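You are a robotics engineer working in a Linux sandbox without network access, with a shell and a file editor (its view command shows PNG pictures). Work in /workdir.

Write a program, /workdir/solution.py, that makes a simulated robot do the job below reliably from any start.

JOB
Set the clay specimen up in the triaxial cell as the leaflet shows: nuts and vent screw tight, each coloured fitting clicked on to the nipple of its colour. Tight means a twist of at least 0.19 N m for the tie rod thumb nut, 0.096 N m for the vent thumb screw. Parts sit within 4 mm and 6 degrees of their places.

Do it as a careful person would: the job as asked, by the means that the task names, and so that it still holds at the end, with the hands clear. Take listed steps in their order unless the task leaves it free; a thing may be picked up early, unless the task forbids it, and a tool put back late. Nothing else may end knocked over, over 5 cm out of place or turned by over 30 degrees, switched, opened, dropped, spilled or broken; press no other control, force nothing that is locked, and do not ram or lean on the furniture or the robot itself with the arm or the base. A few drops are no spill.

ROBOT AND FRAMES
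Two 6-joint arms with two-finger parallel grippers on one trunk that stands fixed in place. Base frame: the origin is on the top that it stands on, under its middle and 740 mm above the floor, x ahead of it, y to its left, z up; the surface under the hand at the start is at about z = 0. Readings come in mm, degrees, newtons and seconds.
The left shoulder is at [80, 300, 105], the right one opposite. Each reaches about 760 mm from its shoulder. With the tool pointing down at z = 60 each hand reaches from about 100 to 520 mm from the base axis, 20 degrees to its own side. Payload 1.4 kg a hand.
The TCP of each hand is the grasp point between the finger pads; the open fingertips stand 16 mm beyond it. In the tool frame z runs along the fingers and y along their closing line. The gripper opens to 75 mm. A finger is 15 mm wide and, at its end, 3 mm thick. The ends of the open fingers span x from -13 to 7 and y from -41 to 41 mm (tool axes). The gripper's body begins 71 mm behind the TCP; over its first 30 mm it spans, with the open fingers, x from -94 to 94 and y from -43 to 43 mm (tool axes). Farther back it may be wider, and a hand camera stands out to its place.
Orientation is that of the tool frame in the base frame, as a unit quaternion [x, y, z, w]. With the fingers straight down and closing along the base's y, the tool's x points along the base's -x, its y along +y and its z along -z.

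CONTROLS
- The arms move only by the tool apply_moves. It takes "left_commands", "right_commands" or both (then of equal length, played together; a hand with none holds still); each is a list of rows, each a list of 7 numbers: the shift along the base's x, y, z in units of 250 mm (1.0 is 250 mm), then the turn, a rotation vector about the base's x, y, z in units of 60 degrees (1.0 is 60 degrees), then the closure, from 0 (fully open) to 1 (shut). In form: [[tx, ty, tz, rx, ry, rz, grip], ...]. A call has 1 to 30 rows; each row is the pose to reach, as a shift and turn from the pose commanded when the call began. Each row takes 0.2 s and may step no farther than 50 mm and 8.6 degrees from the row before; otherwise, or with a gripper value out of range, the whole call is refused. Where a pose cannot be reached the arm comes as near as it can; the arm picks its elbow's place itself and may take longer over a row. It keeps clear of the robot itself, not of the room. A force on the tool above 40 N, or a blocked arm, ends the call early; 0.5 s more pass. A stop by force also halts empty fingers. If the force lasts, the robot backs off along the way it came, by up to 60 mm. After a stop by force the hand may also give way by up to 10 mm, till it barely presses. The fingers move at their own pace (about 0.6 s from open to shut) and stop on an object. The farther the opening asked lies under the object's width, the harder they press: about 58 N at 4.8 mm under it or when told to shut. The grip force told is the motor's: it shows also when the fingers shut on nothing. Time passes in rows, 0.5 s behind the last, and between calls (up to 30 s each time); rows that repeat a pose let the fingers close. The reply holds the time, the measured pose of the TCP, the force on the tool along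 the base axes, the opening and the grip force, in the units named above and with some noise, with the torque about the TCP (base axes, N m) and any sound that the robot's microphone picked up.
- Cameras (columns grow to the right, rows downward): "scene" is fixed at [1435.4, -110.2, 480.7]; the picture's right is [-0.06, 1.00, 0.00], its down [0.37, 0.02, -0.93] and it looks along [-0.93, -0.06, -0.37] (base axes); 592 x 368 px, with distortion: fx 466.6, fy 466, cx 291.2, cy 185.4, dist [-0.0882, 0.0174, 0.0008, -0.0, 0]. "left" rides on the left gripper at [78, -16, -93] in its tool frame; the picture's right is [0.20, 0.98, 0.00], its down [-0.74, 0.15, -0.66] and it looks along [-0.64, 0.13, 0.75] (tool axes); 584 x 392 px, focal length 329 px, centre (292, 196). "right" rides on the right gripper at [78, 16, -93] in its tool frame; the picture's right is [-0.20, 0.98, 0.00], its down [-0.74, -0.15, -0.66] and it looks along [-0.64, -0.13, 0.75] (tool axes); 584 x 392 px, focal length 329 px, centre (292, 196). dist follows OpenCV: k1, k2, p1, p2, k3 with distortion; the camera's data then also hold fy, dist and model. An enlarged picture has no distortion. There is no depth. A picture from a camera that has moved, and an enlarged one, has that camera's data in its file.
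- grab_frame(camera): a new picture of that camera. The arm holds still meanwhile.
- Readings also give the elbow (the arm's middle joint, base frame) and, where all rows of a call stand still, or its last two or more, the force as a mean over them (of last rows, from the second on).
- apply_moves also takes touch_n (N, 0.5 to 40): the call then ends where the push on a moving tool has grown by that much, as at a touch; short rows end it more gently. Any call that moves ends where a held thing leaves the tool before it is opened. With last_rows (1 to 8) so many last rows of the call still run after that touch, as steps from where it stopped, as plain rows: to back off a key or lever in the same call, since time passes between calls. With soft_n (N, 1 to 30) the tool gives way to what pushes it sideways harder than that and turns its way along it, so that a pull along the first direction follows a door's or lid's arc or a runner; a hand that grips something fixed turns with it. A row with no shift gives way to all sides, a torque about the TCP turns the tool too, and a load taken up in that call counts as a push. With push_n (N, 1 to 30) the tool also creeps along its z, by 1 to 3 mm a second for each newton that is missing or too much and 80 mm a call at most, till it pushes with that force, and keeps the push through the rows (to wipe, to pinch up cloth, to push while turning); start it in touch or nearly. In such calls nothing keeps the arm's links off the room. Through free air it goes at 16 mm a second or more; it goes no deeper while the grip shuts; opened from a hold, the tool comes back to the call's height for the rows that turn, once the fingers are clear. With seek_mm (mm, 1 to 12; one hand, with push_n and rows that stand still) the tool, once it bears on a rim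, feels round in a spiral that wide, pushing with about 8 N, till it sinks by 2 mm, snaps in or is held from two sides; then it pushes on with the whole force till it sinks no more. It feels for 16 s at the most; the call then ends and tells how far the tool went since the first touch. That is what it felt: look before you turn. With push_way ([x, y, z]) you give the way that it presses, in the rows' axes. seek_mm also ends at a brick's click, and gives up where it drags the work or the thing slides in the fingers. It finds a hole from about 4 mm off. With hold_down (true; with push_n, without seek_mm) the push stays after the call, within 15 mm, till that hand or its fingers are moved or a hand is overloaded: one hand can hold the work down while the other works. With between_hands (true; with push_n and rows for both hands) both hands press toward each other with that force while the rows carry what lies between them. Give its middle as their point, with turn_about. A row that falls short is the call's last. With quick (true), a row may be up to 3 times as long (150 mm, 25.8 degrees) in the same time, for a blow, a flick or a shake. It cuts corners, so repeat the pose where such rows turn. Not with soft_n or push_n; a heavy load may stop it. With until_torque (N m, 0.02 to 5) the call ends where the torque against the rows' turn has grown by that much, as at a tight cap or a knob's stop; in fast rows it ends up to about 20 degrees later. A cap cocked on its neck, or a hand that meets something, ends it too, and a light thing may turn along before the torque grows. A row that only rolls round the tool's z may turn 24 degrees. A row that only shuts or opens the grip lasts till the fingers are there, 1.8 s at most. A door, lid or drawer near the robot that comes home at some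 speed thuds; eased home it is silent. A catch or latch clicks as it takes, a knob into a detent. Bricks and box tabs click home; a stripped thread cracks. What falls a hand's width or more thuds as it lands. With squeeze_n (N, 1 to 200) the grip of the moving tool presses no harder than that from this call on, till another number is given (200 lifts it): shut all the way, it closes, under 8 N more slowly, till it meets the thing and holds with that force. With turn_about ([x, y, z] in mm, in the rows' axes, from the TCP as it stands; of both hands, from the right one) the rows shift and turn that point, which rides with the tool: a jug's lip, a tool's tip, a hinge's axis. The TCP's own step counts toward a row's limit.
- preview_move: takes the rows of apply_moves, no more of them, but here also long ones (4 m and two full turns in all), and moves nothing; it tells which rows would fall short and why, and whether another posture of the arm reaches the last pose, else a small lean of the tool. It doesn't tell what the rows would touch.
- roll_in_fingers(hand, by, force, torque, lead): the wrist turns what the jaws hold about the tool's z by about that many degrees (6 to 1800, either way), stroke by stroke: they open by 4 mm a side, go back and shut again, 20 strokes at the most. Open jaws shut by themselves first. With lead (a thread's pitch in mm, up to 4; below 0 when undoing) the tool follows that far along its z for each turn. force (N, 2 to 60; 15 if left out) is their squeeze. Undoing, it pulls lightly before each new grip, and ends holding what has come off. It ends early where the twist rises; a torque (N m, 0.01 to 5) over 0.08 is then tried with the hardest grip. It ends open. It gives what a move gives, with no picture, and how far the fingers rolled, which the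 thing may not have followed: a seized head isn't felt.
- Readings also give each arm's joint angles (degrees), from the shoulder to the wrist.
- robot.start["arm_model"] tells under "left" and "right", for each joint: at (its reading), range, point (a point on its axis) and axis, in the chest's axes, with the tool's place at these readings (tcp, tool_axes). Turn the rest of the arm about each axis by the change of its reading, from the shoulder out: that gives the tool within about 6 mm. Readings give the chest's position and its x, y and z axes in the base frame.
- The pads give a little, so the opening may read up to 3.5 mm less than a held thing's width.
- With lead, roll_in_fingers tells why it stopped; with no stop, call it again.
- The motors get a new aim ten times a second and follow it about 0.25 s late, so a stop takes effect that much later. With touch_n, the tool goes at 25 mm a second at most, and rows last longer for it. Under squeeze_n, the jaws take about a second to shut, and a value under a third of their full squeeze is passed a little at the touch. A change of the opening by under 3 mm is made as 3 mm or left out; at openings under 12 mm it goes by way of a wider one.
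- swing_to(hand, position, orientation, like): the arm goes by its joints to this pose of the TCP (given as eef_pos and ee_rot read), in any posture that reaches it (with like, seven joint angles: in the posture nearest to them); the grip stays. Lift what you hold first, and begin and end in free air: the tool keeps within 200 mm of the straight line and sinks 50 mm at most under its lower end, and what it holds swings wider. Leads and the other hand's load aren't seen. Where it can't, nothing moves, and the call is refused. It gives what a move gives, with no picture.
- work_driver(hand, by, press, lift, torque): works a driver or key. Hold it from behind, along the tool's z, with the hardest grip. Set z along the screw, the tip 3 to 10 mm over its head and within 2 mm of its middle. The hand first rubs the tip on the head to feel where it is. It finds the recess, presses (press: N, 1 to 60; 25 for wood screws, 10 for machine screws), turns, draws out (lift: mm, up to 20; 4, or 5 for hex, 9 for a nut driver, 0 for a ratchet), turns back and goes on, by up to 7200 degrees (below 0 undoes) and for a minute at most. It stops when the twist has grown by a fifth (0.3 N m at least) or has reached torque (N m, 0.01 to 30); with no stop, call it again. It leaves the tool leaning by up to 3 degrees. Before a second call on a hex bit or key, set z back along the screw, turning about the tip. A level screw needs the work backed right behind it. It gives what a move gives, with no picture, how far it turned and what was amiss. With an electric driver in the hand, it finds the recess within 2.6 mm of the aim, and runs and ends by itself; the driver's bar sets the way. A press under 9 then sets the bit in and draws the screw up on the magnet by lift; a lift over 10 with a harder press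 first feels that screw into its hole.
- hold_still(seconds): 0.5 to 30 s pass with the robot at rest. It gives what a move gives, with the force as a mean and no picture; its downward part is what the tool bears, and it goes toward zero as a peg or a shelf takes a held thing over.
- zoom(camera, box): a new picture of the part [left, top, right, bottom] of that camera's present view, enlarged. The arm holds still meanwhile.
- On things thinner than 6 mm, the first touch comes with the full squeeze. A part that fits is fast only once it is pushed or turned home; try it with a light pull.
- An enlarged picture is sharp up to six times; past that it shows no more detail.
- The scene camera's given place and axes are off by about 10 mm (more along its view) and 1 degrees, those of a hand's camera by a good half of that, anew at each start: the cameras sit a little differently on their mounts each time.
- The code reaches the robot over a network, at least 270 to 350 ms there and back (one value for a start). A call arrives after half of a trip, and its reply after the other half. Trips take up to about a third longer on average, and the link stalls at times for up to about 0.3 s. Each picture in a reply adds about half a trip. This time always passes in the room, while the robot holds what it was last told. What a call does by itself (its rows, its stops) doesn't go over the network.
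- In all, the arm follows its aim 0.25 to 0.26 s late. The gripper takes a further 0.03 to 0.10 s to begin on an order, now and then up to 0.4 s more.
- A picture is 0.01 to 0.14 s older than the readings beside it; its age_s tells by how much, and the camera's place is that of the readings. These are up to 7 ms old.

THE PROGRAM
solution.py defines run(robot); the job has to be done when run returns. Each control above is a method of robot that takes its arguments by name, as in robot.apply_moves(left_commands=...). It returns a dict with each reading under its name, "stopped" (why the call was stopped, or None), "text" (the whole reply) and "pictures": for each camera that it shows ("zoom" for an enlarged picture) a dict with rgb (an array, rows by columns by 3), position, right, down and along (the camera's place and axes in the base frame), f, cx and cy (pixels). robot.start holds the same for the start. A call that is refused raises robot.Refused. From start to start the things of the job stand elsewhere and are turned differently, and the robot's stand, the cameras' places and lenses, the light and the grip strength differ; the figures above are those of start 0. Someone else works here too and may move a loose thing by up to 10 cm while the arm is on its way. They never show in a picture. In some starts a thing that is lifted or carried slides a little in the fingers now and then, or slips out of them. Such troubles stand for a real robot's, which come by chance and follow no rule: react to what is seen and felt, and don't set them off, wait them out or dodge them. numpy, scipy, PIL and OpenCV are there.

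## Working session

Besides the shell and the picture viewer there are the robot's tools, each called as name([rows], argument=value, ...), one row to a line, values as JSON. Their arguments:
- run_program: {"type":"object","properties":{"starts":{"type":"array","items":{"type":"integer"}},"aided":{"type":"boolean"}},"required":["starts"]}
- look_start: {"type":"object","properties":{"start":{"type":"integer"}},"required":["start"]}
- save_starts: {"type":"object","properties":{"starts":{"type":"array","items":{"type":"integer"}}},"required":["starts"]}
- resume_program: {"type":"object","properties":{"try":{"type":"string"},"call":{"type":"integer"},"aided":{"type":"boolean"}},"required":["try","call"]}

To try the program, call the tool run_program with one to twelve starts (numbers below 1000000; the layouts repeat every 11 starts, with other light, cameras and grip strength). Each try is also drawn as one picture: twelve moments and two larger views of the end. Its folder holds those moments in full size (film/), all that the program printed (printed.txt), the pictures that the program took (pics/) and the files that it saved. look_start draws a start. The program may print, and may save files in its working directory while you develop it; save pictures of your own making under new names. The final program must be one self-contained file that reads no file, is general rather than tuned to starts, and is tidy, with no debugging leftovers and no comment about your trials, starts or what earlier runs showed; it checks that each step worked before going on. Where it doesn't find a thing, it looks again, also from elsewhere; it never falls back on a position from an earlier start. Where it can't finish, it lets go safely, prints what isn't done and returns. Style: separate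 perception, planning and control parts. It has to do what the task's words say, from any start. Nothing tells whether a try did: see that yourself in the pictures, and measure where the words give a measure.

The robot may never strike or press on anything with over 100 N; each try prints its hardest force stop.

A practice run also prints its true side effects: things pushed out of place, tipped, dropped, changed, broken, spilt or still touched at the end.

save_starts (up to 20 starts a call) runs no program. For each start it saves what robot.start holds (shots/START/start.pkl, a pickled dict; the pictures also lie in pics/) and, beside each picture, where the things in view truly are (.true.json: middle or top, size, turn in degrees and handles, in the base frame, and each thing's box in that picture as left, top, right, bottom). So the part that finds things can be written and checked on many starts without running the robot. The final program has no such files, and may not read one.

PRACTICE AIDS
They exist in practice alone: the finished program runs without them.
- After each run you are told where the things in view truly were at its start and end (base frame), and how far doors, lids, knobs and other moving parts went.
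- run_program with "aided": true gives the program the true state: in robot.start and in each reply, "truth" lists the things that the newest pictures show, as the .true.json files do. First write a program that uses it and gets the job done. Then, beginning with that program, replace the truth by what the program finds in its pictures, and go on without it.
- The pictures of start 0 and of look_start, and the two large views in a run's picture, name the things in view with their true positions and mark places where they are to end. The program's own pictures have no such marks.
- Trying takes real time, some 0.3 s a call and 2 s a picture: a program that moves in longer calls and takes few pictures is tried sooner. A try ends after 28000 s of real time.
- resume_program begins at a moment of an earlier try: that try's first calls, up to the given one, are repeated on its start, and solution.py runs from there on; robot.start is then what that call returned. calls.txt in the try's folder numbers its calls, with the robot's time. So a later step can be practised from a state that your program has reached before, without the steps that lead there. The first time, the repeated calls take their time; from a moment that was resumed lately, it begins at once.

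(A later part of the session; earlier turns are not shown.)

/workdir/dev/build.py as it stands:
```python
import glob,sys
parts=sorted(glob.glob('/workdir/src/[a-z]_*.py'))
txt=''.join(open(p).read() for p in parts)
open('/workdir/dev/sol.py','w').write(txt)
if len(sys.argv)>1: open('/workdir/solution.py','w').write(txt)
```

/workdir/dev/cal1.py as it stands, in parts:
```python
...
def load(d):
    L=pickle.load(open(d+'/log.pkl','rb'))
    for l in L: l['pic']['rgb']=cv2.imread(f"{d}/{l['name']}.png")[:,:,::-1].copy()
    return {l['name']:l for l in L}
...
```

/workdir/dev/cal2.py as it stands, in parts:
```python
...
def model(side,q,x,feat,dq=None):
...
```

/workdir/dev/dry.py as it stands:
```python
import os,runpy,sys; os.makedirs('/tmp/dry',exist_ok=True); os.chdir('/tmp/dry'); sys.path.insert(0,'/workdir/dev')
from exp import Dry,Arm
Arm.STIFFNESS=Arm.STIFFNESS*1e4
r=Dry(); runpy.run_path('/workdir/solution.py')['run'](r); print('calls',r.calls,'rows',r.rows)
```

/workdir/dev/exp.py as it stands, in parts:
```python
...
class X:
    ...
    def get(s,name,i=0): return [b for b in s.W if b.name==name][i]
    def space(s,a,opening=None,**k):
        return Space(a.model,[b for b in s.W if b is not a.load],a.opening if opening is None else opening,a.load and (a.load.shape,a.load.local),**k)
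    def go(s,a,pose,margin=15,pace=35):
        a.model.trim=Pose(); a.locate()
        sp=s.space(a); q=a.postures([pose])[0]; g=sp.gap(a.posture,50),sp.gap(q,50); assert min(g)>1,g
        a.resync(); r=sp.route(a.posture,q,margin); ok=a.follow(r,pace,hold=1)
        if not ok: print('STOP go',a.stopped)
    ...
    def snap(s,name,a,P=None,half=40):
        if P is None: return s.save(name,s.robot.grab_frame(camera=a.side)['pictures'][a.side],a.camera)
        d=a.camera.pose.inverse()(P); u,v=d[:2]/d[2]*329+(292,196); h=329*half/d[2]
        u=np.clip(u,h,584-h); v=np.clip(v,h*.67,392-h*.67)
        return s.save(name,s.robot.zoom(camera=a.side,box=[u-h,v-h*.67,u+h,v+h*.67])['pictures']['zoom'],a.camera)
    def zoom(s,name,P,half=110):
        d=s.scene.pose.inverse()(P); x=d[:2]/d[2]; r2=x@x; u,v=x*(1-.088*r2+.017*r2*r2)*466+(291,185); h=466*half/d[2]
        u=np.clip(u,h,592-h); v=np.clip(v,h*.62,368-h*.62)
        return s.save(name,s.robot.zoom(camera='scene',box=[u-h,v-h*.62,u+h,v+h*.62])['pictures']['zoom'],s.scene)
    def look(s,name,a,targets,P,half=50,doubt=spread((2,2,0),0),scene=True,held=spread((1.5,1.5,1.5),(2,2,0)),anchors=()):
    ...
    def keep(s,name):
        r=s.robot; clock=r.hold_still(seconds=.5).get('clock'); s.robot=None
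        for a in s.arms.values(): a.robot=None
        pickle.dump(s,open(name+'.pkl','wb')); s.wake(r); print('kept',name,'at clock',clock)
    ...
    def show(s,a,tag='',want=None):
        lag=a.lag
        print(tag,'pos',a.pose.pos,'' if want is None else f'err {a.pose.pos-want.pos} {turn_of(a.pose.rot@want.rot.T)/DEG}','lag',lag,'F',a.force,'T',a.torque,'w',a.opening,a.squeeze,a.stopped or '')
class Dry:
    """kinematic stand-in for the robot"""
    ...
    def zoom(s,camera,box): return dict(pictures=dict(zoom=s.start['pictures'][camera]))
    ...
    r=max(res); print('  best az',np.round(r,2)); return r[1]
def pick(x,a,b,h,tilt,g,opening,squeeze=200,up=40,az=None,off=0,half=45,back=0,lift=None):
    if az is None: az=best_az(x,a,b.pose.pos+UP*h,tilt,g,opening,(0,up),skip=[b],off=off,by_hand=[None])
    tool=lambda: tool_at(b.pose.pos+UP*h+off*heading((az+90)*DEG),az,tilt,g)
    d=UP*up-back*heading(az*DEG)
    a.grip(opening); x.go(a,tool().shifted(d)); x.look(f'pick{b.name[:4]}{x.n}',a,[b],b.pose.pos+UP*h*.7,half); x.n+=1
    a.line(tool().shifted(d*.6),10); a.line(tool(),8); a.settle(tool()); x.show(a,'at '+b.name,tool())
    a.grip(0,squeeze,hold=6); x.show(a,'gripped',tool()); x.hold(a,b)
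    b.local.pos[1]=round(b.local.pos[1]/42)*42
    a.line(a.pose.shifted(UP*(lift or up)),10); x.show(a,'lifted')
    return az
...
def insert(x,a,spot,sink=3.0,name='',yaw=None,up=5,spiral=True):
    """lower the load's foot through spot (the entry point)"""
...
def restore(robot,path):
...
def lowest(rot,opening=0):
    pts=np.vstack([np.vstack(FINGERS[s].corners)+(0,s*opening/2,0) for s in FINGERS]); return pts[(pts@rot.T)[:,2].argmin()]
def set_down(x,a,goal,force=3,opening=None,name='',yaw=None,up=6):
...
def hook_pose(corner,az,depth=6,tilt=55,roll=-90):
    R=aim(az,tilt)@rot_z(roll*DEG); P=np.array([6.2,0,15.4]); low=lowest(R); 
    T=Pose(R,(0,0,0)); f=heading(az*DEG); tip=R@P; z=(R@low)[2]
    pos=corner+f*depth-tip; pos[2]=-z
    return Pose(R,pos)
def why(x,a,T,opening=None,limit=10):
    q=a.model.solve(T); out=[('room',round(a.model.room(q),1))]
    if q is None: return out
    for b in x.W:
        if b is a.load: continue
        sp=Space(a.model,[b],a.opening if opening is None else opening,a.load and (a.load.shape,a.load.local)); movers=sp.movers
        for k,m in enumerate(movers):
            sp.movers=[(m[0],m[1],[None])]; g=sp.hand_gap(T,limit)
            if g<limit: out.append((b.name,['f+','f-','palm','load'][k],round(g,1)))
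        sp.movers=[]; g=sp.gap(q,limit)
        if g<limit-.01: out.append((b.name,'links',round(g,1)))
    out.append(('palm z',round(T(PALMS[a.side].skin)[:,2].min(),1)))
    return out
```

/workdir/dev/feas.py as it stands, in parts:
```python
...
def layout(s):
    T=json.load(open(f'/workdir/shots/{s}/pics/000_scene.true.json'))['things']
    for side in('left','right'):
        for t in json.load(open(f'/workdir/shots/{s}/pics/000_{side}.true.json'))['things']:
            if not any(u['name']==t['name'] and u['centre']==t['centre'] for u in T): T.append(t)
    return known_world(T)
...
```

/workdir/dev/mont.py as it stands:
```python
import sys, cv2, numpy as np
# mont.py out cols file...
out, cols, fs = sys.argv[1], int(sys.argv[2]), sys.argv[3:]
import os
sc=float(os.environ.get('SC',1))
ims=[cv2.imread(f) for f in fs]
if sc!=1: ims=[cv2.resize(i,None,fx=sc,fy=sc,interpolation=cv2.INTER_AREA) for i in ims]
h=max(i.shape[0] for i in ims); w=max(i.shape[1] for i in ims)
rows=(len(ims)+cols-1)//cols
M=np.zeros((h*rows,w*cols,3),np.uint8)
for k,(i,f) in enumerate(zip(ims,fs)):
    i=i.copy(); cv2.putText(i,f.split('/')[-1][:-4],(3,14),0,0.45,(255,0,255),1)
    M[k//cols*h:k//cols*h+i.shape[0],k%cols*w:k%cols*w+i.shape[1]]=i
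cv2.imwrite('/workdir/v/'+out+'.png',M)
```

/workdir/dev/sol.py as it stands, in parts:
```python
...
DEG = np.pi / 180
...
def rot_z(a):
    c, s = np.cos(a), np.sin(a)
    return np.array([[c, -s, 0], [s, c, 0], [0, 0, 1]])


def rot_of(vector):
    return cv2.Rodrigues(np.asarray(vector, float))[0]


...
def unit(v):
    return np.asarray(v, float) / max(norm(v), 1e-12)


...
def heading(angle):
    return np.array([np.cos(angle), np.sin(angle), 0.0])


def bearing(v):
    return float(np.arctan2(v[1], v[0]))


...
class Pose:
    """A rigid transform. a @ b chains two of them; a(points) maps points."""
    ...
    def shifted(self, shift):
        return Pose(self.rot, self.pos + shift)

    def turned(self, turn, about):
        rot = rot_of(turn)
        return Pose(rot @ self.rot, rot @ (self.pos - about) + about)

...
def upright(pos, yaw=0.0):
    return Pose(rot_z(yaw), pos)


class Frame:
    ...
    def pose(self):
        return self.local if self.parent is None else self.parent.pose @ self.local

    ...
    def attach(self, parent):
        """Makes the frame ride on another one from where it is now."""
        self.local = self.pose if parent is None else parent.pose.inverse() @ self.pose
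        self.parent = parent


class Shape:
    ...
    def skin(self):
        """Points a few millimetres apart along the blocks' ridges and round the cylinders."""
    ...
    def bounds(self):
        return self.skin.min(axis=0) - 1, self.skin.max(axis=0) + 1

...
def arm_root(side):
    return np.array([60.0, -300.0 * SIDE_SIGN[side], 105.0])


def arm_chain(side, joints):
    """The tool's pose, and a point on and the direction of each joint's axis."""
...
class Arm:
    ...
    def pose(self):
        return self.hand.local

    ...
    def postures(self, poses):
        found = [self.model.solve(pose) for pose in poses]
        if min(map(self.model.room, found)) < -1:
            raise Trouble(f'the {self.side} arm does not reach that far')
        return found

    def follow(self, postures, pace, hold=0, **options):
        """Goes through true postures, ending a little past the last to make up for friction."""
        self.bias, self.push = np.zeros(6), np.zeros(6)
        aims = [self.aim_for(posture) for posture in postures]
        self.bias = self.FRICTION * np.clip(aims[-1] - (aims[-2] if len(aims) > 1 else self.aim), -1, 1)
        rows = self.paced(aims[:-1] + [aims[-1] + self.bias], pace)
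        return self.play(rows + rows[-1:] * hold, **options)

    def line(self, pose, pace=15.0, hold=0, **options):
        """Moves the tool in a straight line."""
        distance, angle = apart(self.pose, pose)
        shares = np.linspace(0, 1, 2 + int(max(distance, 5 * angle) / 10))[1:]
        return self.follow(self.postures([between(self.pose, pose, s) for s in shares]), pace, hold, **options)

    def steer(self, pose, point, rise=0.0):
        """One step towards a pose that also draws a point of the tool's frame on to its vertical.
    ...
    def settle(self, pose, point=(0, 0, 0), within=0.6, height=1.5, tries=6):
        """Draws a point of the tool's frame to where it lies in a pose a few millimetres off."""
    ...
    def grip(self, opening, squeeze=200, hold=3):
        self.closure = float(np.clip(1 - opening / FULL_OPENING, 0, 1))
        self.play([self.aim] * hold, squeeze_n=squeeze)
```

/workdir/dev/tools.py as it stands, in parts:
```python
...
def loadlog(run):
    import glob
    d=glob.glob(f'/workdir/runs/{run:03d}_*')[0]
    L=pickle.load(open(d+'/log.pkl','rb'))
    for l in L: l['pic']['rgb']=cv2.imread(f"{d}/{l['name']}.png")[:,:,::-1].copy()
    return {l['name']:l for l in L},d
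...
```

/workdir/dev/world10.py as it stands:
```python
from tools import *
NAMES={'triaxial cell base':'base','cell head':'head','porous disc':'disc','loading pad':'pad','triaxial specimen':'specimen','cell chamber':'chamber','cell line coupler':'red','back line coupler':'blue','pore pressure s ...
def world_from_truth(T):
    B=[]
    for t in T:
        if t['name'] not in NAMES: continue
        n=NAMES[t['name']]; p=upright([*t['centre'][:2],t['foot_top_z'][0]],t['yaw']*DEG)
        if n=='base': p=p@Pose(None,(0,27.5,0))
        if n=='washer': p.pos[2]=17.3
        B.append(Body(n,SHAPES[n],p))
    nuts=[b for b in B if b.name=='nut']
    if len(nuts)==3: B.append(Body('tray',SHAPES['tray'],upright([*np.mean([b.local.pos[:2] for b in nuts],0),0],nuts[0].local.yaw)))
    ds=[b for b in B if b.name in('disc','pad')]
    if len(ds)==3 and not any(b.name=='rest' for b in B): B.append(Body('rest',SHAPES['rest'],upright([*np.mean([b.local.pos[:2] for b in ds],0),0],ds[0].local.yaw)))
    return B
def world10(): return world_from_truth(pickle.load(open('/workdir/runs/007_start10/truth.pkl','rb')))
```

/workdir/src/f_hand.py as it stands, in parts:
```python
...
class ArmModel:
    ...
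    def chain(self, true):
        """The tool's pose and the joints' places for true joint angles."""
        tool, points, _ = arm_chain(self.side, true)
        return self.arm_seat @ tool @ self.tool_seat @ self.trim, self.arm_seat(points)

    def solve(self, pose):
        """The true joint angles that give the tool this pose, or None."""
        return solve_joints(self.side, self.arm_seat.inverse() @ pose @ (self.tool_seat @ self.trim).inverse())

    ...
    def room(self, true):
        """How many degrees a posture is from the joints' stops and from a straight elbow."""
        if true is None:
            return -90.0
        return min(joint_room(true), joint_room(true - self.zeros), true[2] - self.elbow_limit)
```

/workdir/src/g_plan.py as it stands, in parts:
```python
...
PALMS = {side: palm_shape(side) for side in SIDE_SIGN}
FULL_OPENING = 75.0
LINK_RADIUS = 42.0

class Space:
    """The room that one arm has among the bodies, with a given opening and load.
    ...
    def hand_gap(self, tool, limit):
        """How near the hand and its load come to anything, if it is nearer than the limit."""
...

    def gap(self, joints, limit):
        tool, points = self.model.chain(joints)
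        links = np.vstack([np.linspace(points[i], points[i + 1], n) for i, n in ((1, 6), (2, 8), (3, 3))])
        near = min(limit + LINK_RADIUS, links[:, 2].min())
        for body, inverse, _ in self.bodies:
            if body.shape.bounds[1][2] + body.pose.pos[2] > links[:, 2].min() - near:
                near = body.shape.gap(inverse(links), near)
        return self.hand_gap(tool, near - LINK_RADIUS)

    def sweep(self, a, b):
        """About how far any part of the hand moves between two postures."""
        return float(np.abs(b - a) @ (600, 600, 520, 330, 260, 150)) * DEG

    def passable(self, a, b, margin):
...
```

View /workdir/v/a.png

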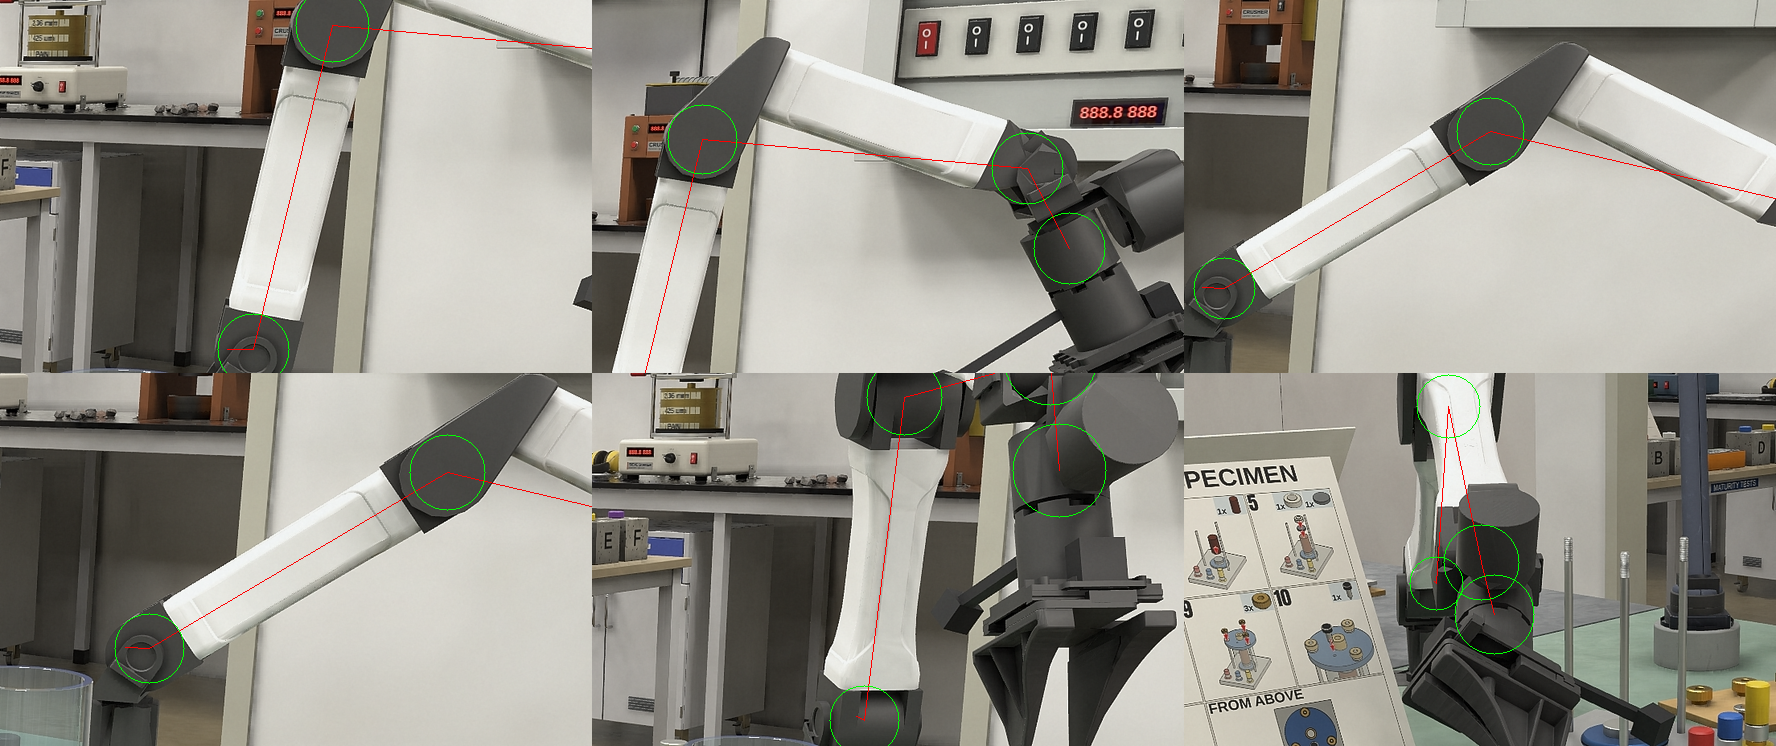

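```bash
cd /workdir; python3 - <<'E'
p='src/g_plan.py'; s=open(p).read()
old=s[s.index("    def gap(self, joints, limit):"):s.index("    def sweep(self")]
new='''    def gap(self, joints, limit):
        tool, (_, shoulder, elbow, bend, wrist, _), axes = self.model.chain(joints)
        knee = elbow + rot_of(axes[2] * -58 * DEG) @ (bend - elbow) * 0.25
        ends = ((shoulder, elbow, 6), (elbow - 10 * axes[2], elbow + 10 * axes[2], 2), (knee, bend, 9),
                (bend, wrist, 3), (wrist, wrist + 55 * unit(np.cross(axes[2], bend - wrist)), 2))
        links = np.vstack([np.linspace(*end) for end in ends])
        near = min(limit + LINK_RADIUS, links[:, 2].min())
        for body, inverse, _ in self.bodies:
            if body.shape.bounds[1][2] + body.pose.pos[2] > links[:, 2].min() - near:
                near = body.shape.gap(inverse(links), near)
        return self.hand_gap(tool, near - LINK_RADIUS)

'''
s=s.replace(old,new).replace("LINK_RADIUS = 42.0","LINK_RADIUS = 35.0"); open(p,'w').write(s)
p='src/f_hand.py'; s=open(p).read()
s=s.replace('''        """The tool's pose and the joints' places for true joint angles."""
        tool, points, _ = arm_chain(self.side, true)
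        return self.arm_seat @ tool @ self.tool_seat @ self.trim, self.arm_seat(points)''','''        """The tool's pose and the joints' places and axes for true joint angles."""
        tool, points, axes = arm_chain(self.side, true)
        return self.arm_seat @ tool @ self.tool_seat @ self.trim, self.arm_seat(points), axes''')
open(p,'w').write(s)
E
python3 dev/build.py
cat > /tmp/t1.py <<'E'
import sys; sys.path.insert(0,'/workdir/dev')
from feas import *
from exp import tool_at
tool,(_, shoulder, elbow, bend, wrist, _),axes=arm_chain('right',[0,60,62,0,90,0])
print(elbow,bend,wrist,elbow + rot_of(axes[2] * -58 * DEG) @ (bend - elbow) * 0.25, wrist + 55 * unit(np.cross(axes[2], bend - wrist)))
x=restore(Dry(),'024_start10/s3'); M=x.R.model; M.elbow_limit-=4
for s in range(11):
    W=[b for b in layout(s) if b.name not in('chamber','specimen')]; rest=[b for b in W if b.name=='rest'][0]
    sp=Space(M,W,0,by_hand=[None,rest]); out=[]
    for y0 in (20,0,-15,-33):
        c=rest.pose((106,y0,0)); best=(-99,)
        for az in range(-10,50,4):
            for tilt in range(36,59,3):
                T=hook_pose(c,az,0,tilt); q=M.solve(T)
                if M.room(q)<2 or az>rest.pose.yaw/DEG-90+10: continue
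                sp.movers[2]=(PALMS['right'],Pose(),[None]); best=max(best,(round(sp.gap(q,15)),-abs(az-10),az,tilt))
        out.append(best[:1]+best[2:])
    print(s,out)
E
OMP_NUM_THREADS=1 timeout 300 python3 /tmp/t1.py
```

```text
[ 308.63 -300.    237.  ] [ 548.2  -300.    158.05] [ 610.95 -300.    118.84] [ 357.11 -300.    277.33] [ 640.1  -300.    165.48]
0 [(5, 42, 39), (6, 34, 36), (9, 42, 36), (8, 46, 39)]
1 [(12, 42, 36), (11, 42, 36), (11, 46, 36), (12, -2, 51)]
2 [(12, 26, 36), (10, 34, 42), (12, 38, 45), (12, 38, 57)]
3 [(15, 22, 36), (15, 26, 42), (15, 30, 57), (15, 30, 54)]
4 [(-1, 46, 45), (2, -10, 36), (7, -10, 39), (9, 46, 39)]
5 [(10, 2, 36), (13, 6, 36), (15, 10, 36), (15, 6, 45)]
6 [(13, -2, 36), (15, 10, 39), (15, 10, 42), (15, 14, 42)]
7 [(15, 10, 57), (15, 10, 45), (15, 10, 42), (15, 10, 39)]
8 [(7, 26, 39), (11, 26, 42), (8, 26, 48), (6, 26, 54)]
9 [(15, 14, 36), (15, 22, 39), (15, 26, 42), (15, 30, 57)]
10 [(15, 22, 42), (15, 26, 57), (15, 30, 57), (15, 30, 57)]
```

```bash
cd /workdir; cp runs/027_start10/solution.py /tmp/old.py; cat > solution.py <<'E'
import sys; sys.path.insert(0,'/workdir/dev')
from exp import *
def run(robot):
    x=restore(robot,'024_start10/s3'); a=x.R; rest=x.get('rest'); a.model.elbow_limit-=4
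    a.line(a.pose.shifted((-40,0,50)),10)
    sp=x.get('specimen')
    az=pick(x,a,sp,55,55,(0,0,3),56,squeeze=6,up=45,back=15,half=55,lift=40); a.weight=.16
    goal=np.array([500,60,0.]); T=a.pose.turned(UP*17*DEG,a.pose.pos); T=T.shifted(goal+UP*15-(T@sp.local).pos)
    x.go(a,T,10,25); x.look('sp',a,[],goal+UP*40,60)
    set_down(x,a,goal,force=1.5,opening=60,name='spec'); a.line(a.pose.shifted(UP*50-25*heading(az*DEG)),10); x.zoom('sp2',goal+UP*40)
    a.grip(0)
    for b in (x.get('pad'),x.get('disc'),x.get('disc',1)): b.attach(rest)
    c=rest.pose((100,-30,0)); az=26
    T=hook_pose(c,az,7); side=heading((az+90)*DEG); S=T.shifted(side*7); P=lowest(T.rot)
    print('gap',why(x,a,S,0,25))
    x.go(a,S.shifted(UP*40-20*heading(az*DEG)),10,20)
    x.look('rest',a,[],rest.pose((70,0,15)),60,anchors=[rest,x.get('pad'),x.get('disc',1)])
    a.line(S.shifted(UP*12),6); a.settle(S.shifted(UP*12),P)
    for h in range(10,-7,-2): a.steer(S.shifted(UP*h),P)
    print('down',a.pose(P)-S(P)); x.zoom('z0',c,105); x.snap('h0',a); x.keep('s4')
    B=rest.pose; poses=[]
    for k in range(36):
        B=B.turned(UP*DEG,B((-100,0,0))); B=B@Pose(None,(-3.5*np.interp(k,[0,12,25],[.5,.3,.1]),0,0))
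        c=B((100,-30,0))
        for az in np.arange(az-1.5,az+3,.5):
            T=hook_pose(c,az,7).shifted(-4*UP)
            if a.model.room(a.model.solve(T))>2: break
        poses.append(T)
    for k in range(0,36,9):
        a.follow(a.postures(poses[k:k+9]),4); print(k,az,a.pose(P)-poses[k+8](P),a.force,a.stopped); x.zoom(f'z{1+k//9}',a.pose(P)+(30,-30,0),130)
    print('want',B.pos,B.yaw/DEG)
    a.line(a.pose.shifted(UP*30+10*side),10); x.zoom('z5',a.pose(P)+(30,-30,-30),130)
E
OMP_NUM_THREADS=1 timeout 300 python3 dev/dry.py | cut -c1-200
```

```text
  best az [ 1.08 40.   25.    3.93]
at specimen pos [646.48 -74.68  56.12] err [ 0.36 -0.1  -0.6 ] [ 0.15 -0.01  0.1 ] lag [ 0. -0.  0. -0.  0.  0.] F [ 1.5 -0.1  0.6] T [0.01 0.01 0.  ] w 56.0 0.0 
gripped pos [646.48 -74.68  56.12] err [ 0.36 -0.1  -0.6 ] [ 0.15 -0.01  0.1 ] lag [ 0. -0.  0. -0.  0.  0.] F [ 1.5 -0.1  0.6] T [0.01 0.01 0.  ] w 0.0 0.0 
lifted pos [646.13 -75.03  94.19]  lag [-0. -0.  0. -0. -0.  0.] F [ 1.5 -0.1  0.6] T [0.01 0.01 0.  ] w 0.0 0.0 
 down spec [[-0.2, 0.3, 3.8], [-0.1, 0.1, 2.2], [-0.0, 0.0, 0.7], [-0.0, 0.0, -0.8], [-0.0, -0.0, -2.3]]
   pressed [-0.3   0.36 -0.05] lean 0.0170678348721928
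   eased [-0.35  0.39 -0.05]
open pos [498.53  58.45  56.07] err [-0.35  0.4  -0.05] [-0.01 -0.    0.04] lag [ 0.  0.  0. -0.  0. -0.] F [ 1.5 -0.1  0.6] T [0.01 0.01 0.  ] w 60.0 0.0 
gap [('room', np.float64(4.7)), ('base', 'links', np.float64(4.2)), ('pad', 'f+', np.float64(23.6)), ('pad', 'f-', np.float64(23.7)), ('rest', 'f+', np.float64(6.7)), ('rest', 'f-', np.float64(6.1)), Traceback (most recent call last):
  File "/workdir/dev/dry.py", line 4, in <module>
    r=Dry(); runpy.run_path('/workdir/solution.py')['run'](r); print('calls',r.calls,'rows',r.rows)
             ~~~~~~~~~~~~~~~~~~~~~~~~~~~~~~~~~~~~~~~~~~~~~^^^
  File "/workdir/solution.py", line 16, in run
    x.go(a,S.shifted(UP*40-20*heading(az*DEG)),10,20)
    ~~~~^^^^^^^^^^^^^^^^^^^^^^^^^^^^^^^^^^^^^^^^^^^^^
  File "/workdir/dev/exp.py", line 26, in go
    sp=s.space(a); q=a.postures([pose])[0]; g=sp.gap(a.posture,50),sp.gap(q,50); assert min(g)>1,g
                                                                                        ^^^^^^^^
AssertionError: (np.float64(0.7326834706484351), np.float64(10.340157047138362))
```

```bash
cd /workdir; sed -i "s/^    a.grip(0)$/    print(why(x,a,a.pose)); a.grip(0)/; s/goal=np.array(\[500,60,0.\])/goal=np.array([545,30,0.])/; s/UP\*17\*DEG/UP*2*DEG/" solution.py; sed -i 's/out=\[(.room.,round(a.model.room(q),1))\]/out=[("room",round(float(a.model.room(q)),1))]/; s/round(g,1)/round(float(g),1)/g' dev/exp.py;  OMP_NUM_THREADS=1 timeout 300 python3 dev/dry.py | cut -c1-200 | tail -9
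```

```text
gap [('room', 4.7), ('base', 'links', 4.2), ('pad', 'f+', 23.6), ('pad', 'f-', 23.7), ('rest', 'f+', 6.7), ('rest', 'f-', 6.1), ('rest', 'palm', 23.9), ('palm z', np.float64(8.4))]
down [ 0.   -0.01 -7.1 ]
kept s4 at clock 0.0
0 -28.0 [ 0.27 -1.59  1.32] [ 1.5 -0.1  0.6] None
9 -28.0 [-0.   -1.66  0.22] [ 1.5 -0.1  0.6] None
18 -28.0 [-0.47 -1.83 -0.97] [ 1.5 -0.1  0.6] None
27 -28.0 [-1.34  0.04 -3.62] [ 1.5 -0.1  0.6] None
want [ 760.74 -279.21    0.  ] 163.99999999999997
calls 39 rows 206
```

```bash
cd /workdir; sed -i "s/if a.model.room(a.model.solve(T))>2: break/if a.model.room(a.model.solve(T))>2 and az>-5 and Space(a.model,[x.get('base')],0,by_hand=[None]).gap(a.model.solve(T.shifted(UP*4)),6)>4: break/; s/print(k,az,/print(k,bearing(poses[k+8].axis)\/DEG,/" solution.py; OMP_NUM_THREADS=1 timeout 300 python3 dev/dry.py | cut -c1-200 | tail -10
```

```text
[('room', 33.6), ('palm z', np.float64(82.6))]
gap [('room', 4.7), ('base', 'links', 4.2), ('pad', 'f+', 23.6), ('pad', 'f-', 23.7), ('rest', 'f+', 6.7), ('rest', 'f-', 6.1), ('rest', 'palm', 23.9), ('palm z', np.float64(8.4))]
down [ 0.   -0.01 -7.1 ]
kept s4 at clock 0.0
0 14.999999999999998 [ 0.18 -0.3   2.16] [ 1.5 -0.1  0.6] None
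9 6.0 [-0.08 -0.36  1.17] [ 1.5 -0.1  0.6] None
18 -4.000000000000001 [-0.22 -0.21  0.65] [ 1.5 -0.1  0.6] None
27 -4.5 [0.04 0.67 1.41] [ 1.5 -0.1  0.6] None
want [ 760.74 -279.21    0.  ] 163.99999999999997
calls 39 rows 182
```

resume_program(try="024_start10", call=199)

```text
start 10: the program crashed; ended at 317 s after 15 calls; force stops 0; side effects: tx core is still touched; picture: runs/029_start10/film.png
truly, at the start (base frame, mm): triaxial cell base middle [409.0, -94.0, 99.0], turned 145.0 degrees; porous disc middle [815.0, -264.0, 20.0], turned 128.0 degrees; porous disc middle [772.0, -209.0, 20.0], turned 128.0 degrees; triaxial specimen middle [648.0, -73.0, 38.0], turned 166.0 degrees; loading pad middle [729.0, -154.0, 24.0], turned 128.0 degrees; cell chamber middle [545.0, -268.0, 71.0], turned 119.0 degrees; cell head middle [668.0, -375.0, 18.0], turned 141.0 degrees; loading ram middle [123.0, 129.0, 53.0], turned 121.0 degrees; tie rod thumb nut middle [217.0, -26.0, 16.0], turned 121.0 degrees; tie rod thumb nut middle [186.0, 25.0, 16.0], turned 121.0 degrees; tie rod thumb nut middle [155.0, 76.0, 16.0], turned 121.0 degrees; vent thumb screw middle [183.0, 166.0, 35.0], turned 121.0 degrees; cell line coupler middle [400.0, 222.0, 17.0], turned 120.0 degrees; back line coupler middle [493.0, 89.0, 17.0], turned 119.0 degrees; pore pressure sensor middle [453.0, 174.0, 25.0], turned 161.0 degrees; leaflet middle [466.0, -519.0, 133.0], turned 124.0 degrees
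truly, at the end (base frame, mm): triaxial cell base middle [409.0, -94.0, 99.0], turned 145.0 degrees; porous disc middle [815.0, -264.0, 20.0], turned 128.0 degrees; porous disc middle [772.0, -209.0, 20.0], turned 128.0 degrees; triaxial specimen middle [641.0, -75.0, 55.0], turned 165.0 degrees; loading pad middle [729.0, -154.0, 24.0], turned 128.0 degrees; cell chamber middle [384.0, 118.0, 71.0], turned 166.0 degrees; cell head middle [668.0, -375.0, 18.0], turned 141.0 degrees; loading ram middle [123.0, 129.0, 53.0], turned 121.0 degrees; tie rod thumb nut middle [155.0, 76.0, 16.0], turned 121.0 degrees; vent thumb screw middle [183.0, 166.0, 35.0], turned 121.0 degrees; cell line coupler middle [494.0, -64.0, 44.0], turned 86.0 degrees; back line coupler middle [452.0, -34.0, 44.0], turned 110.0 degrees; pore pressure sensor middle [410.0, -4.0, 52.0], turned 141.0 degrees; disc rest middle [772.0, -209.0, 8.0], turned 128.0 degrees; fittings rack middle [200.0, 69.0, 19.0], turned 121.0 degrees
  best az [ 1.08 40.   25.    3.93]
  look pickspec4 hand [ 0.2  -0.56  1.09 -0.11 -0.09 -0.01] sd [0.11 0.14 0.1 ] [[0.97, 242.0], [0.98, 286.0]]
  look pickspec4 specimen [-1.11  0.36  0.   -0.   -0.    0.  ] sd [0.16 0.05 0.  ] [[0.97, 242.0], [0.99, 229.0]]
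at specimen pos [647.6  -75.12  55.82] err [ 0.49  0.08 -0.9 ] [0.16 0.14 0.37] lag [ 0.07 -0.21  0.66 -0.5  -0.31  0.17] F [-2.4 -0.7 -0.5] T [-0.01 -0.07 -0.02] w 55.5 0.1 
gripped pos [647.15 -74.74  55.46] err [ 0.05  0.46 -1.26] [0.27 0.22 0.36] lag [ 0.04 -0.12  0.37 -0.3  -0.22  0.04] F [-0.44 -0.23  0.06] T [ 0.01  0.01 -0.02] w 37.5 5.5 
lifted pos [641.27 -76.8   72.62]  lag [ 0.04 -1.28 -0.36 -1.34  0.04 -0.01] F [-5.  -0.6 -1.7] T [-0.01 -0.01  0.  ] w 37.5 6.5 
Traceback (most recent call last):
  File "solution.py", line 9, in run
    x.go(a,T,10,25); x.look('sp',a,[],goal+UP*40,60)
    ~~~~^^^^^^^^^^^
  File "/workdir/dev/exp.py", line 26, in go
    sp=s.space(a); q=a.postures([pose])[0]; g=sp.gap(a.posture,50),sp.gap(q,50); assert min(g)>1,g
                                                                                        ^^^^^^^^
AssertionError: (np.float64(16.286014150075818), np.float64(0.6129704800354574))
```

```bash
cd /workdir; cat >> dev/exp.py <<'E'
def best_turn(x,a,goal,lifts=(0,15),by_load=(None,),yaws=None,by_hand=(),cap=20):
    sp=x.space(a,by_load=by_load,by_hand=by_hand); res=[]
    for yaw in (np.arange(0,360,3) if yaws is None else yaws)*DEG:
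        qs=[a.model.solve(upright(goal+UP*h,yaw)@a.load.local.inverse()) for h in lifts]; room=min(map(a.model.room,qs))
        if room>2:
            gap=min(sp.gap(q,cap) for q in qs); res.append((gap/cap+min(room,20)/40-max(abs(q[5]) for q in qs)/600,yaw,gap,room))
    r=max(res); print('  best turn',np.round(r,2),'az',bearing((upright(goal,r[1])@a.load.local.inverse()).axis)/DEG); return r[1]
def hover(a,goal,yaw): return upright(goal,yaw)@a.load.local.inverse()
E
python3 - <<'E'
p='/workdir/dev/exp.py'; s=open(p).read()
s=s.replace("half=45,back=0,lift=None):","half=45,back=0,lift=None,weight=0):").replace("    a.line(a.pose.shifted(UP*(lift or up)),10); x.show(a,'lifted')","    a.weight=weight; T=a.pose.shifted(UP*(lift or up)); a.line(T,10,hold=2); x.show(a,'lifted',T)")
open(p,'w').write(s)
p='/workdir/solution.py'; s=open(p).read()
s=s.replace("lift=40); a.weight=.16","lift=40,weight=.16)").replace("goal=np.array([545,30,0.]); T=a.pose.turned(UP*2*DEG,a.pose.pos); T=T.shifted(goal+UP*15-(T@sp.local).pos)","goal=np.array([500,75,0.]); T=hover(a,goal+UP*15,best_turn(x,a,goal))").replace("-25*heading(az*DEG)),10); x.zoom('sp2'","-25*unit(a.pose.axis*(1,1,0))),10); x.zoom('sp2'")
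open(p,'w').write(s)
E
OMP_NUM_THREADS=1 timeout 300 python3 dev/dry.py | cut -c1-200
```

```text
  best az [ 1.08 40.   25.    3.93]
at specimen pos [646.48 -74.68  56.12] err [ 0.36 -0.1  -0.6 ] [ 0.15 -0.01  0.1 ] lag [ 0. -0.  0. -0.  0.  0.] F [ 1.5 -0.1  0.6] T [0.01 0.01 0.  ] w 56.0 0.0 
gripped pos [646.48 -74.68  56.12] err [ 0.36 -0.1  -0.6 ] [ 0.15 -0.01  0.1 ] lag [ 0. -0.  0. -0.  0.  0.] F [ 1.5 -0.1  0.6] T [0.01 0.01 0.  ] w 0.0 0.0 
lifted pos [646.16 -75.07  94.18] err [-0.32 -0.39 -1.94] [-0.1   0.28 -0.04] lag [-0. -0.  0. -0.  0.  0.] F [ 1.5 -0.1  0.6] T [0.01 0.01 0.  ] w 0.0 0.0 
  best turn [ 0.93  2.72  8.79 32.42] az 30.175565507066285
 down spec [[0.0, 0.0, 3.3], [0.0, 0.0, 1.8], [0.0, -0.0, 0.3], [0.0, -0.0, -1.2], [0.0, -0.0, -2.7]]
   pressed [ 0.06 -0.1  -0.02] lean 0.010060026153931173
   eased [ 0.04 -0.08 -0.03]
open pos [498.15  73.7   56.09] err [ 0.04 -0.08 -0.03] [-0.   -0.01 -0.01] lag [ 0.  0.  0. -0.  0.  0.] F [ 1.5 -0.1  0.6] T [0.01 0.01 0.  ] w 60.0 0.0 
[('room', 35.8), ('chamber', 'f+', -0.8), ('palm z', np.float64(82.6))]
gap [('room', 4.7), ('base', 'links', 4.2), ('pad', 'f+', 23.6), ('pad', 'f-', 23.7), ('rest', 'f+', 6.7), ('rest', 'f-', 6.1), ('rest', 'palm', 23.9), ('palm z', np.float64(8.4))]
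down [ 0.   -0.01 -7.1 ]
kept s4 at clock 0.0
0 14.999999999999998 [ 0.18 -0.3   2.16] [ 1.5 -0.1  0.6] None
9 6.0 [-0.08 -0.36  1.17] [ 1.5 -0.1  0.6] None
18 -4.000000000000001 [-0.22 -0.21  0.65] [ 1.5 -0.1  0.6] None
27 -4.5 [0.04 0.67 1.41] [ 1.5 -0.1  0.6] None
want [ 760.74 -279.21    0.  ] 163.99999999999997
calls 40 rows 208
```

```bash
cd /workdir; sed -i 's/goal=np.array(\[500,75,0.\])/goal=np.array([525,62,0.])/' solution.py; OMP_NUM_THREADS=1 timeout 300 python3 dev/dry.py | cut -c1-200 | grep -E "best|room|calls"
```

```text
  best az [ 1.08 40.   25.    3.93]
  best turn [ 0.97  2.41  9.96 22.5 ] az 12.175565507066283
[('room', 25.0), ('palm z', np.float64(82.9))]
gap [('room', 4.7), ('base', 'links', 4.2), ('pad', 'f+', 23.6), ('pad', 'f-', 23.7), ('rest', 'f+', 6.7), ('rest', 'f-', 6.1), ('rest', 'palm', 23.9), ('palm z', np.float64(8.4))]
calls 40 rows 195
```

resume_program(try="024_start10", call=199)

```text
start 10: the program ran to its end; ended at 394 s after 63 calls; force stops 0; side effects: tx base is still touched; picture: runs/030_start10/film.png
truly, at the start (base frame, mm): triaxial cell base middle [409.0, -94.0, 99.0], turned 145.0 degrees; porous disc middle [815.0, -264.0, 20.0], turned 128.0 degrees; porous disc middle [772.0, -209.0, 20.0], turned 128.0 degrees; triaxial specimen middle [648.0, -73.0, 38.0], turned 166.0 degrees; loading pad middle [729.0, -154.0, 24.0], turned 128.0 degrees; cell chamber middle [545.0, -268.0, 71.0], turned 119.0 degrees; cell head middle [668.0, -375.0, 18.0], turned 141.0 degrees; loading ram middle [123.0, 129.0, 53.0], turned 121.0 degrees; tie rod thumb nut middle [217.0, -26.0, 16.0], turned 121.0 degrees; tie rod thumb nut middle [186.0, 25.0, 16.0], turned 121.0 degrees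; tie rod thumb nut middle [155.0, 76.0, 16.0], turned 121.0 degrees; vent thumb screw middle [183.0, 166.0, 35.0], turned 121.0 degrees; cell line coupler middle [400.0, 222.0, 17.0], turned 120.0 degrees; back line coupler middle [493.0, 89.0, 17.0], turned 119.0 degrees; pore pressure sensor middle [453.0, 174.0, 25.0], turned 161.0 degrees; leaflet middle [466.0, -519.0, 133.0], turned 124.0 degrees
truly, at the end (base frame, mm): triaxial cell base middle [409.0, -94.0, 99.0], turned 145.0 degrees; porous disc middle [836.0, -292.0, 20.0], turned 130.0 degrees; porous disc middle [791.0, -238.0, 20.0], turned 130.0 degrees; triaxial specimen middle [528.0, 61.0, 38.0], turned 136.0 degrees; loading pad middle [746.0, -184.0, 24.0], turned 130.0 degrees; cell chamber middle [384.0, 118.0, 71.0], turned 166.0 degrees; cell head middle [668.0, -375.0, 18.0], turned 141.0 degrees; loading ram middle [123.0, 129.0, 53.0], turned 121.0 degrees; tie rod thumb nut middle [217.0, -26.0, 16.0], turned 121.0 degrees; tie rod thumb nut middle [186.0, 25.0, 16.0], turned 121.0 degrees; tie rod thumb nut middle [155.0, 76.0, 16.0], turned 121.0 degrees; vent thumb screw middle [183.0, 166.0, 35.0], turned 121.0 degrees; cell line coupler middle [494.0, -64.0, 44.0], turned 86.0 degrees; back line coupler middle [452.0, -34.0, 44.0], turned 110.0 degrees; pore pressure sensor middle [410.0, -4.0, 52.0], turned 141.0 degrees; disc rest middle [791.0, -238.0, 8.0], turned 130.0 degrees
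  best az [ 1.08 40.   25.    3.93]
  look pickspec4 hand [ 0.42 -0.87  1.05 -0.08 -0.1   0.01] sd [0.11 0.14 0.1 ] [[0.97, 241.0], [0.97, 284.0]]
  look pickspec4 specimen [-1.08  0.37  0.   -0.   -0.    0.  ] sd [0.16 0.05 0.  ] [[0.97, 241.0], [0.99, 229.0]]
at specimen pos [646.36 -73.93  55.57] err [-0.72  1.27 -1.15] [0.39 0.3  0.53] lag [-0.01  0.01  0.23 -0.15  0.04  0.  ] F [6.6 1.3 0.1] T [0.   0.05 0.06] w 55.5 0.0 
gripped pos [646.33 -74.25  55.15] err [-0.75  0.95 -1.57] [0.34 0.31 0.59] lag [ 0.11 -0.01  0.2  -0.16  0.08  0.1 ] F [-0.46 -0.31  0.01] T [ 0.   -0.02 -0.01] w 37.5 4.7 
lifted pos [645.16 -74.92  75.46] err [ -1.16  -0.67 -19.69] [-0.52  1.58 -0.04] lag [ 0.03 -1.61 -1.81 -0.47 -0.3   0.05] F [ 0.12 -0.17 -3.09] T [0.01 0.   0.  ] w 37.5 4.3 
  best turn [ 0.9   2.41  8.62 22.75] az 12.912901258031043
  look sp hand [ 2.41  0.97 -1.16  0.21  0.25  0.28] sd [0.85 0.51 0.6 ] [[1.0, 164.0], [0.99, 288.0]]
  look sp specimen [ 0.07 -0.08 -3.58 -0.15 -0.66 -0.  ] sd [0.17 0.18 0.07] [[1.0, 164.0], [1.0, 187.0]]
 down spec [[0.5, 0.0, 6.6], [0.9, 0.2, 6.0], [0.1, -0.5, 3.4], [-0.3, -0.8, 1.7], [0.0, -0.6, -1.0]]
   pressed [ 0.62 -0.74 -0.66] lean 0.05478987600010573
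   eased [ 0.64 -0.66 -0.38]
open pos [522.97  60.79  58.35] err [ 0.63 -0.73 -0.35] [0.01 0.03 0.11] lag [ 0.11  0.01 -0.11  0.15  0.2   0.15] F [ 0.   -0.33 -0.29] T [0.02 0.01 0.01] w 60.3 0.0 
[('room', 25.0), ('palm z', np.float64(80.0))]
gap [('room', 3.8), ('base', 'links', 2.6), ('pad', 'f+', 23.6), ('pad', 'f-', 23.7), ('rest', 'f+', 6.7), ('rest', 'f-', 6.1), ('rest', 'palm', 23.9), ('palm z', np.float64(8.4))]
  look rest hand [ 0.56 -0.64  1.25 -0.54  0.04  1.21] sd [0.05 0.08 0.08] [[0.66, 58.0], [0.64, 128.0]]
down [0.6  0.45 0.19]
kept s4 at clock 374.5
0 15.5 [2.75 6.69 5.3 ] [ 7.9  2.6 -1.2] None
9 6.0 [4.43 4.9  4.89] [ 4.1  1.4 -0.1] None
18 -3.0000000000000004 [5.82 5.11 4.66] [ 1.   0.1 -0.7] None
27 -4.5 [3.46 9.33 4.53] [ 0.   1.4 -0.2] None
want [ 760.74 -279.21    0.  ] 163.99999999999997
```

```bash
cd /workdir; d=runs/030_start10; python3 dev/mont.py a 3 $d/z0.png $d/h0.png $d/z1.png $d/z2.png $d/z3.png $d/film/11*.png; grep "374\.[0-9] s" $d/calls.txt
```

```text
252 374.5 s hold_still
```

View /workdir/v/a.png

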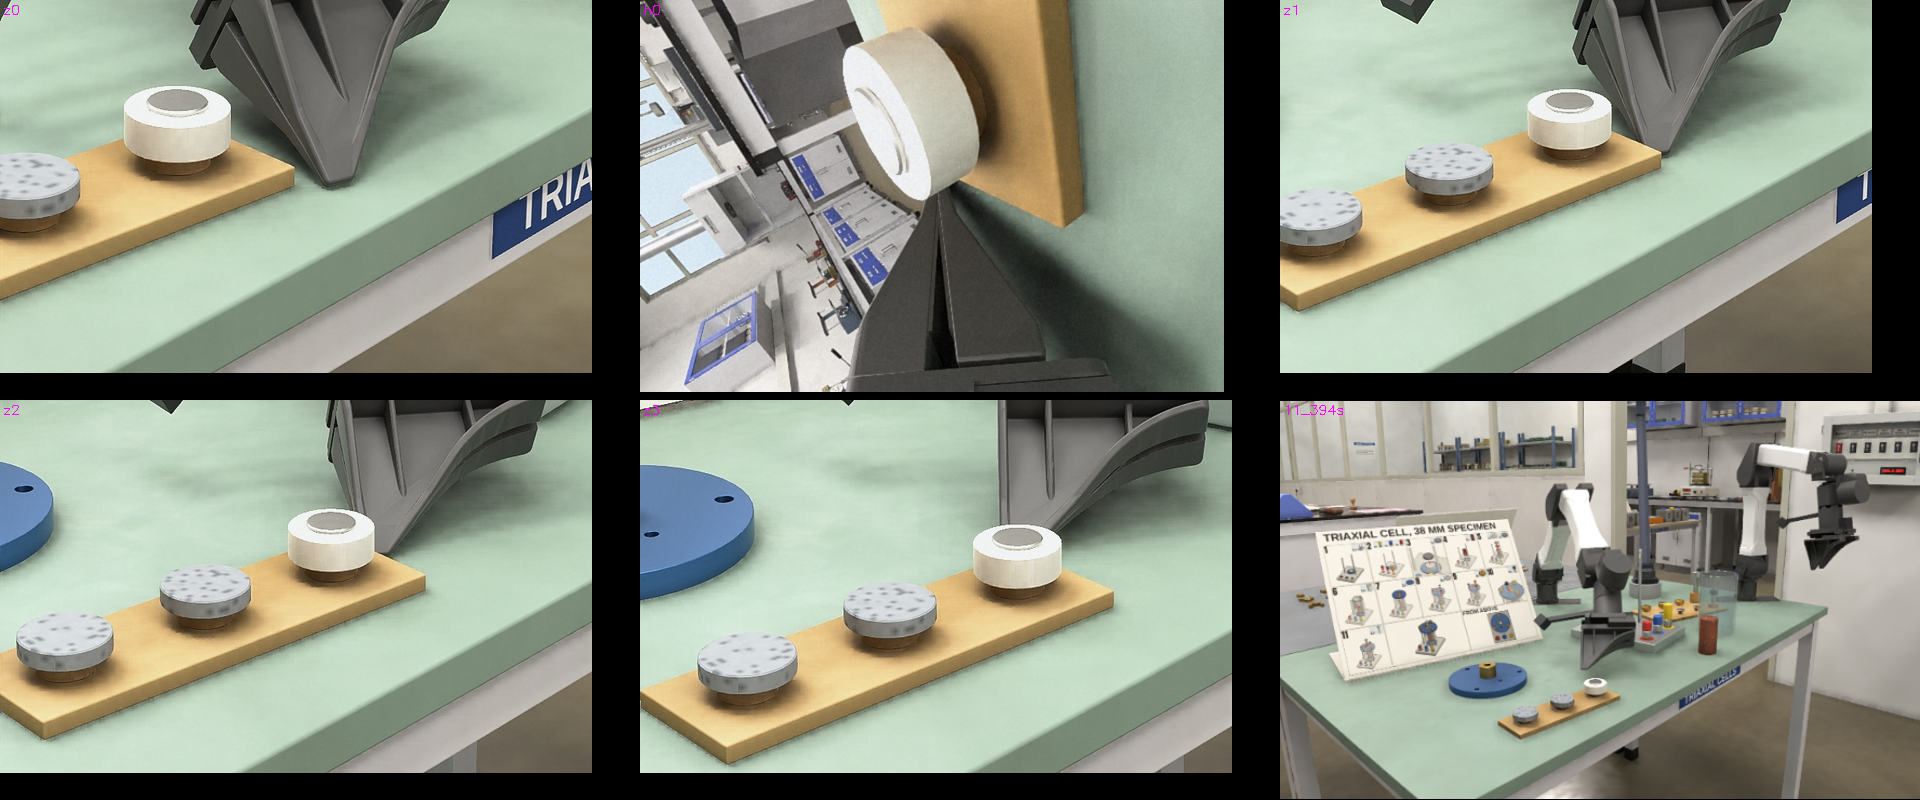

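```bash
cd /workdir; cat >> dev/exp.py <<'E'
def pad_pose(p,az,tilt,roll,opening=75):
    sgn=1 if roll<0 else -1
    R=aim(az,tilt)@rot_z(roll*DEG); P=np.array([6.2,sgn*(opening/2-.36),15.4]); pos=p-R@P; pos[2]=p[2]-(R@lowest(R,opening))[2]
    return Pose(R,pos),P
E
cat > /tmp/t1.py <<'E'
import sys; sys.path.insert(0,'/workdir/dev')
from exp import *
x=restore(Dry(),'030_start10/s4'); a=x.R; rest=x.get('rest')
L,d=loadlog(30); r,p,_=L['z5']['hands']['right']; print(why(x,a,Pose(r,p),0,30)); r,p,_=L['z4']['hands']['right']; print(why(x,a,Pose(r,p),0,30))
root=arm_root('right')*(1,1,0)
for roll in (-75,-60,-45,-30,-20):
  for dl in (15,0,-15,-30):
    best=(0,)
    for tilt in range(40,80,2):
        for r in range(740,600,-2):
            T,P=pad_pose(root+r*heading(15*DEG),15+dl,tilt,roll); q=a.model.solve(T)
            if a.model.room(q)>=4: break
        else: continue
        low=T(PALMS['right'].skin)[:,2].min(); lowf=min((T@Pose(None,(0,s*37.5,0)))(FINGERS[s].skin[FINGERS[s].skin[:,2]<-20])[:,2].min() for s in FINGERS)
        if low>5 and lowf>3: best=max(best,(r,tilt,round(low),round(lowf),q.round().tolist()))
    print(roll,dl,best)
E
OMP_NUM_THREADS=1 timeout 300 python3 /tmp/t1.py
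```

```text
[('room', 29.2), ('base', 'links', 11.8), ('palm z', np.float64(34.1))]
[('room', 29.9), ('base', 'links', 18.3), ('rest', 'f+', 28.7), ('rest', 'f-', 28.0), ('palm z', np.float64(7.7))]
-75 15 (718, 68, 26, 4, [15.0, 64.0, 60.0, -12.0, 76.0, -82.0])
-75 0 (712, 68, 26, 4, [19.0, 64.0, 60.0, -13.0, 94.0, -75.0])
-75 -15 (690, 68, 26, 4, [23.0, 64.0, 61.0, -11.0, 111.0, -67.0])
-75 -30 (658, 68, 26, 4, [26.0, 63.0, 61.0, -6.0, 128.0, -58.0])
-60 15 (710, 68, 7, 6, [13.0, 63.0, 61.0, -11.0, 75.0, -67.0])
-60 0 (708, 68, 7, 6, [18.0, 63.0, 61.0, -12.0, 92.0, -60.0])
-60 -15 (692, 68, 7, 6, [21.0, 63.0, 61.0, -10.0, 110.0, -53.0])
-60 -30 (664, 68, 7, 6, [25.0, 63.0, 61.0, -5.0, 127.0, -44.0])
-45 15 (678, 60, 7, 14, [13.0, 59.0, 60.0, 1.0, 75.0, -55.0])
-45 0 (680, 60, 7, 14, [16.0, 59.0, 61.0, 0.0, 91.0, -46.0])
-45 -15 (670, 60, 7, 14, [19.0, 59.0, 61.0, 2.0, 107.0, -36.0])
-45 -30 (646, 60, 7, 14, [23.0, 58.0, 61.0, 7.0, 122.0, -25.0])
-30 15 (648, 54, 8, 20, [11.0, 56.0, 61.0, 10.0, 75.0, -42.0])
-30 0 (656, 54, 8, 20, [14.0, 57.0, 61.0, 9.0, 90.0, -31.0])
-30 -15 (652, 54, 8, 20, [17.0, 57.0, 61.0, 10.0, 105.0, -21.0])
-30 -30 (634, 54, 8, 20, [20.0, 56.0, 61.0, 15.0, 118.0, -8.0])
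-20 15 (638, 52, 6, 21, [10.0, 56.0, 61.0, 13.0, 75.0, -33.0])
-20 0 (650, 52, 6, 21, [13.0, 57.0, 60.0, 11.0, 89.0, -22.0])
-20 -15 (648, 52, 6, 21, [16.0, 56.0, 61.0, 13.0, 103.0, -11.0])
-20 -30 (634, 52, 6, 21, [19.0, 55.0, 61.0, 18.0, 117.0, 2.0])
```

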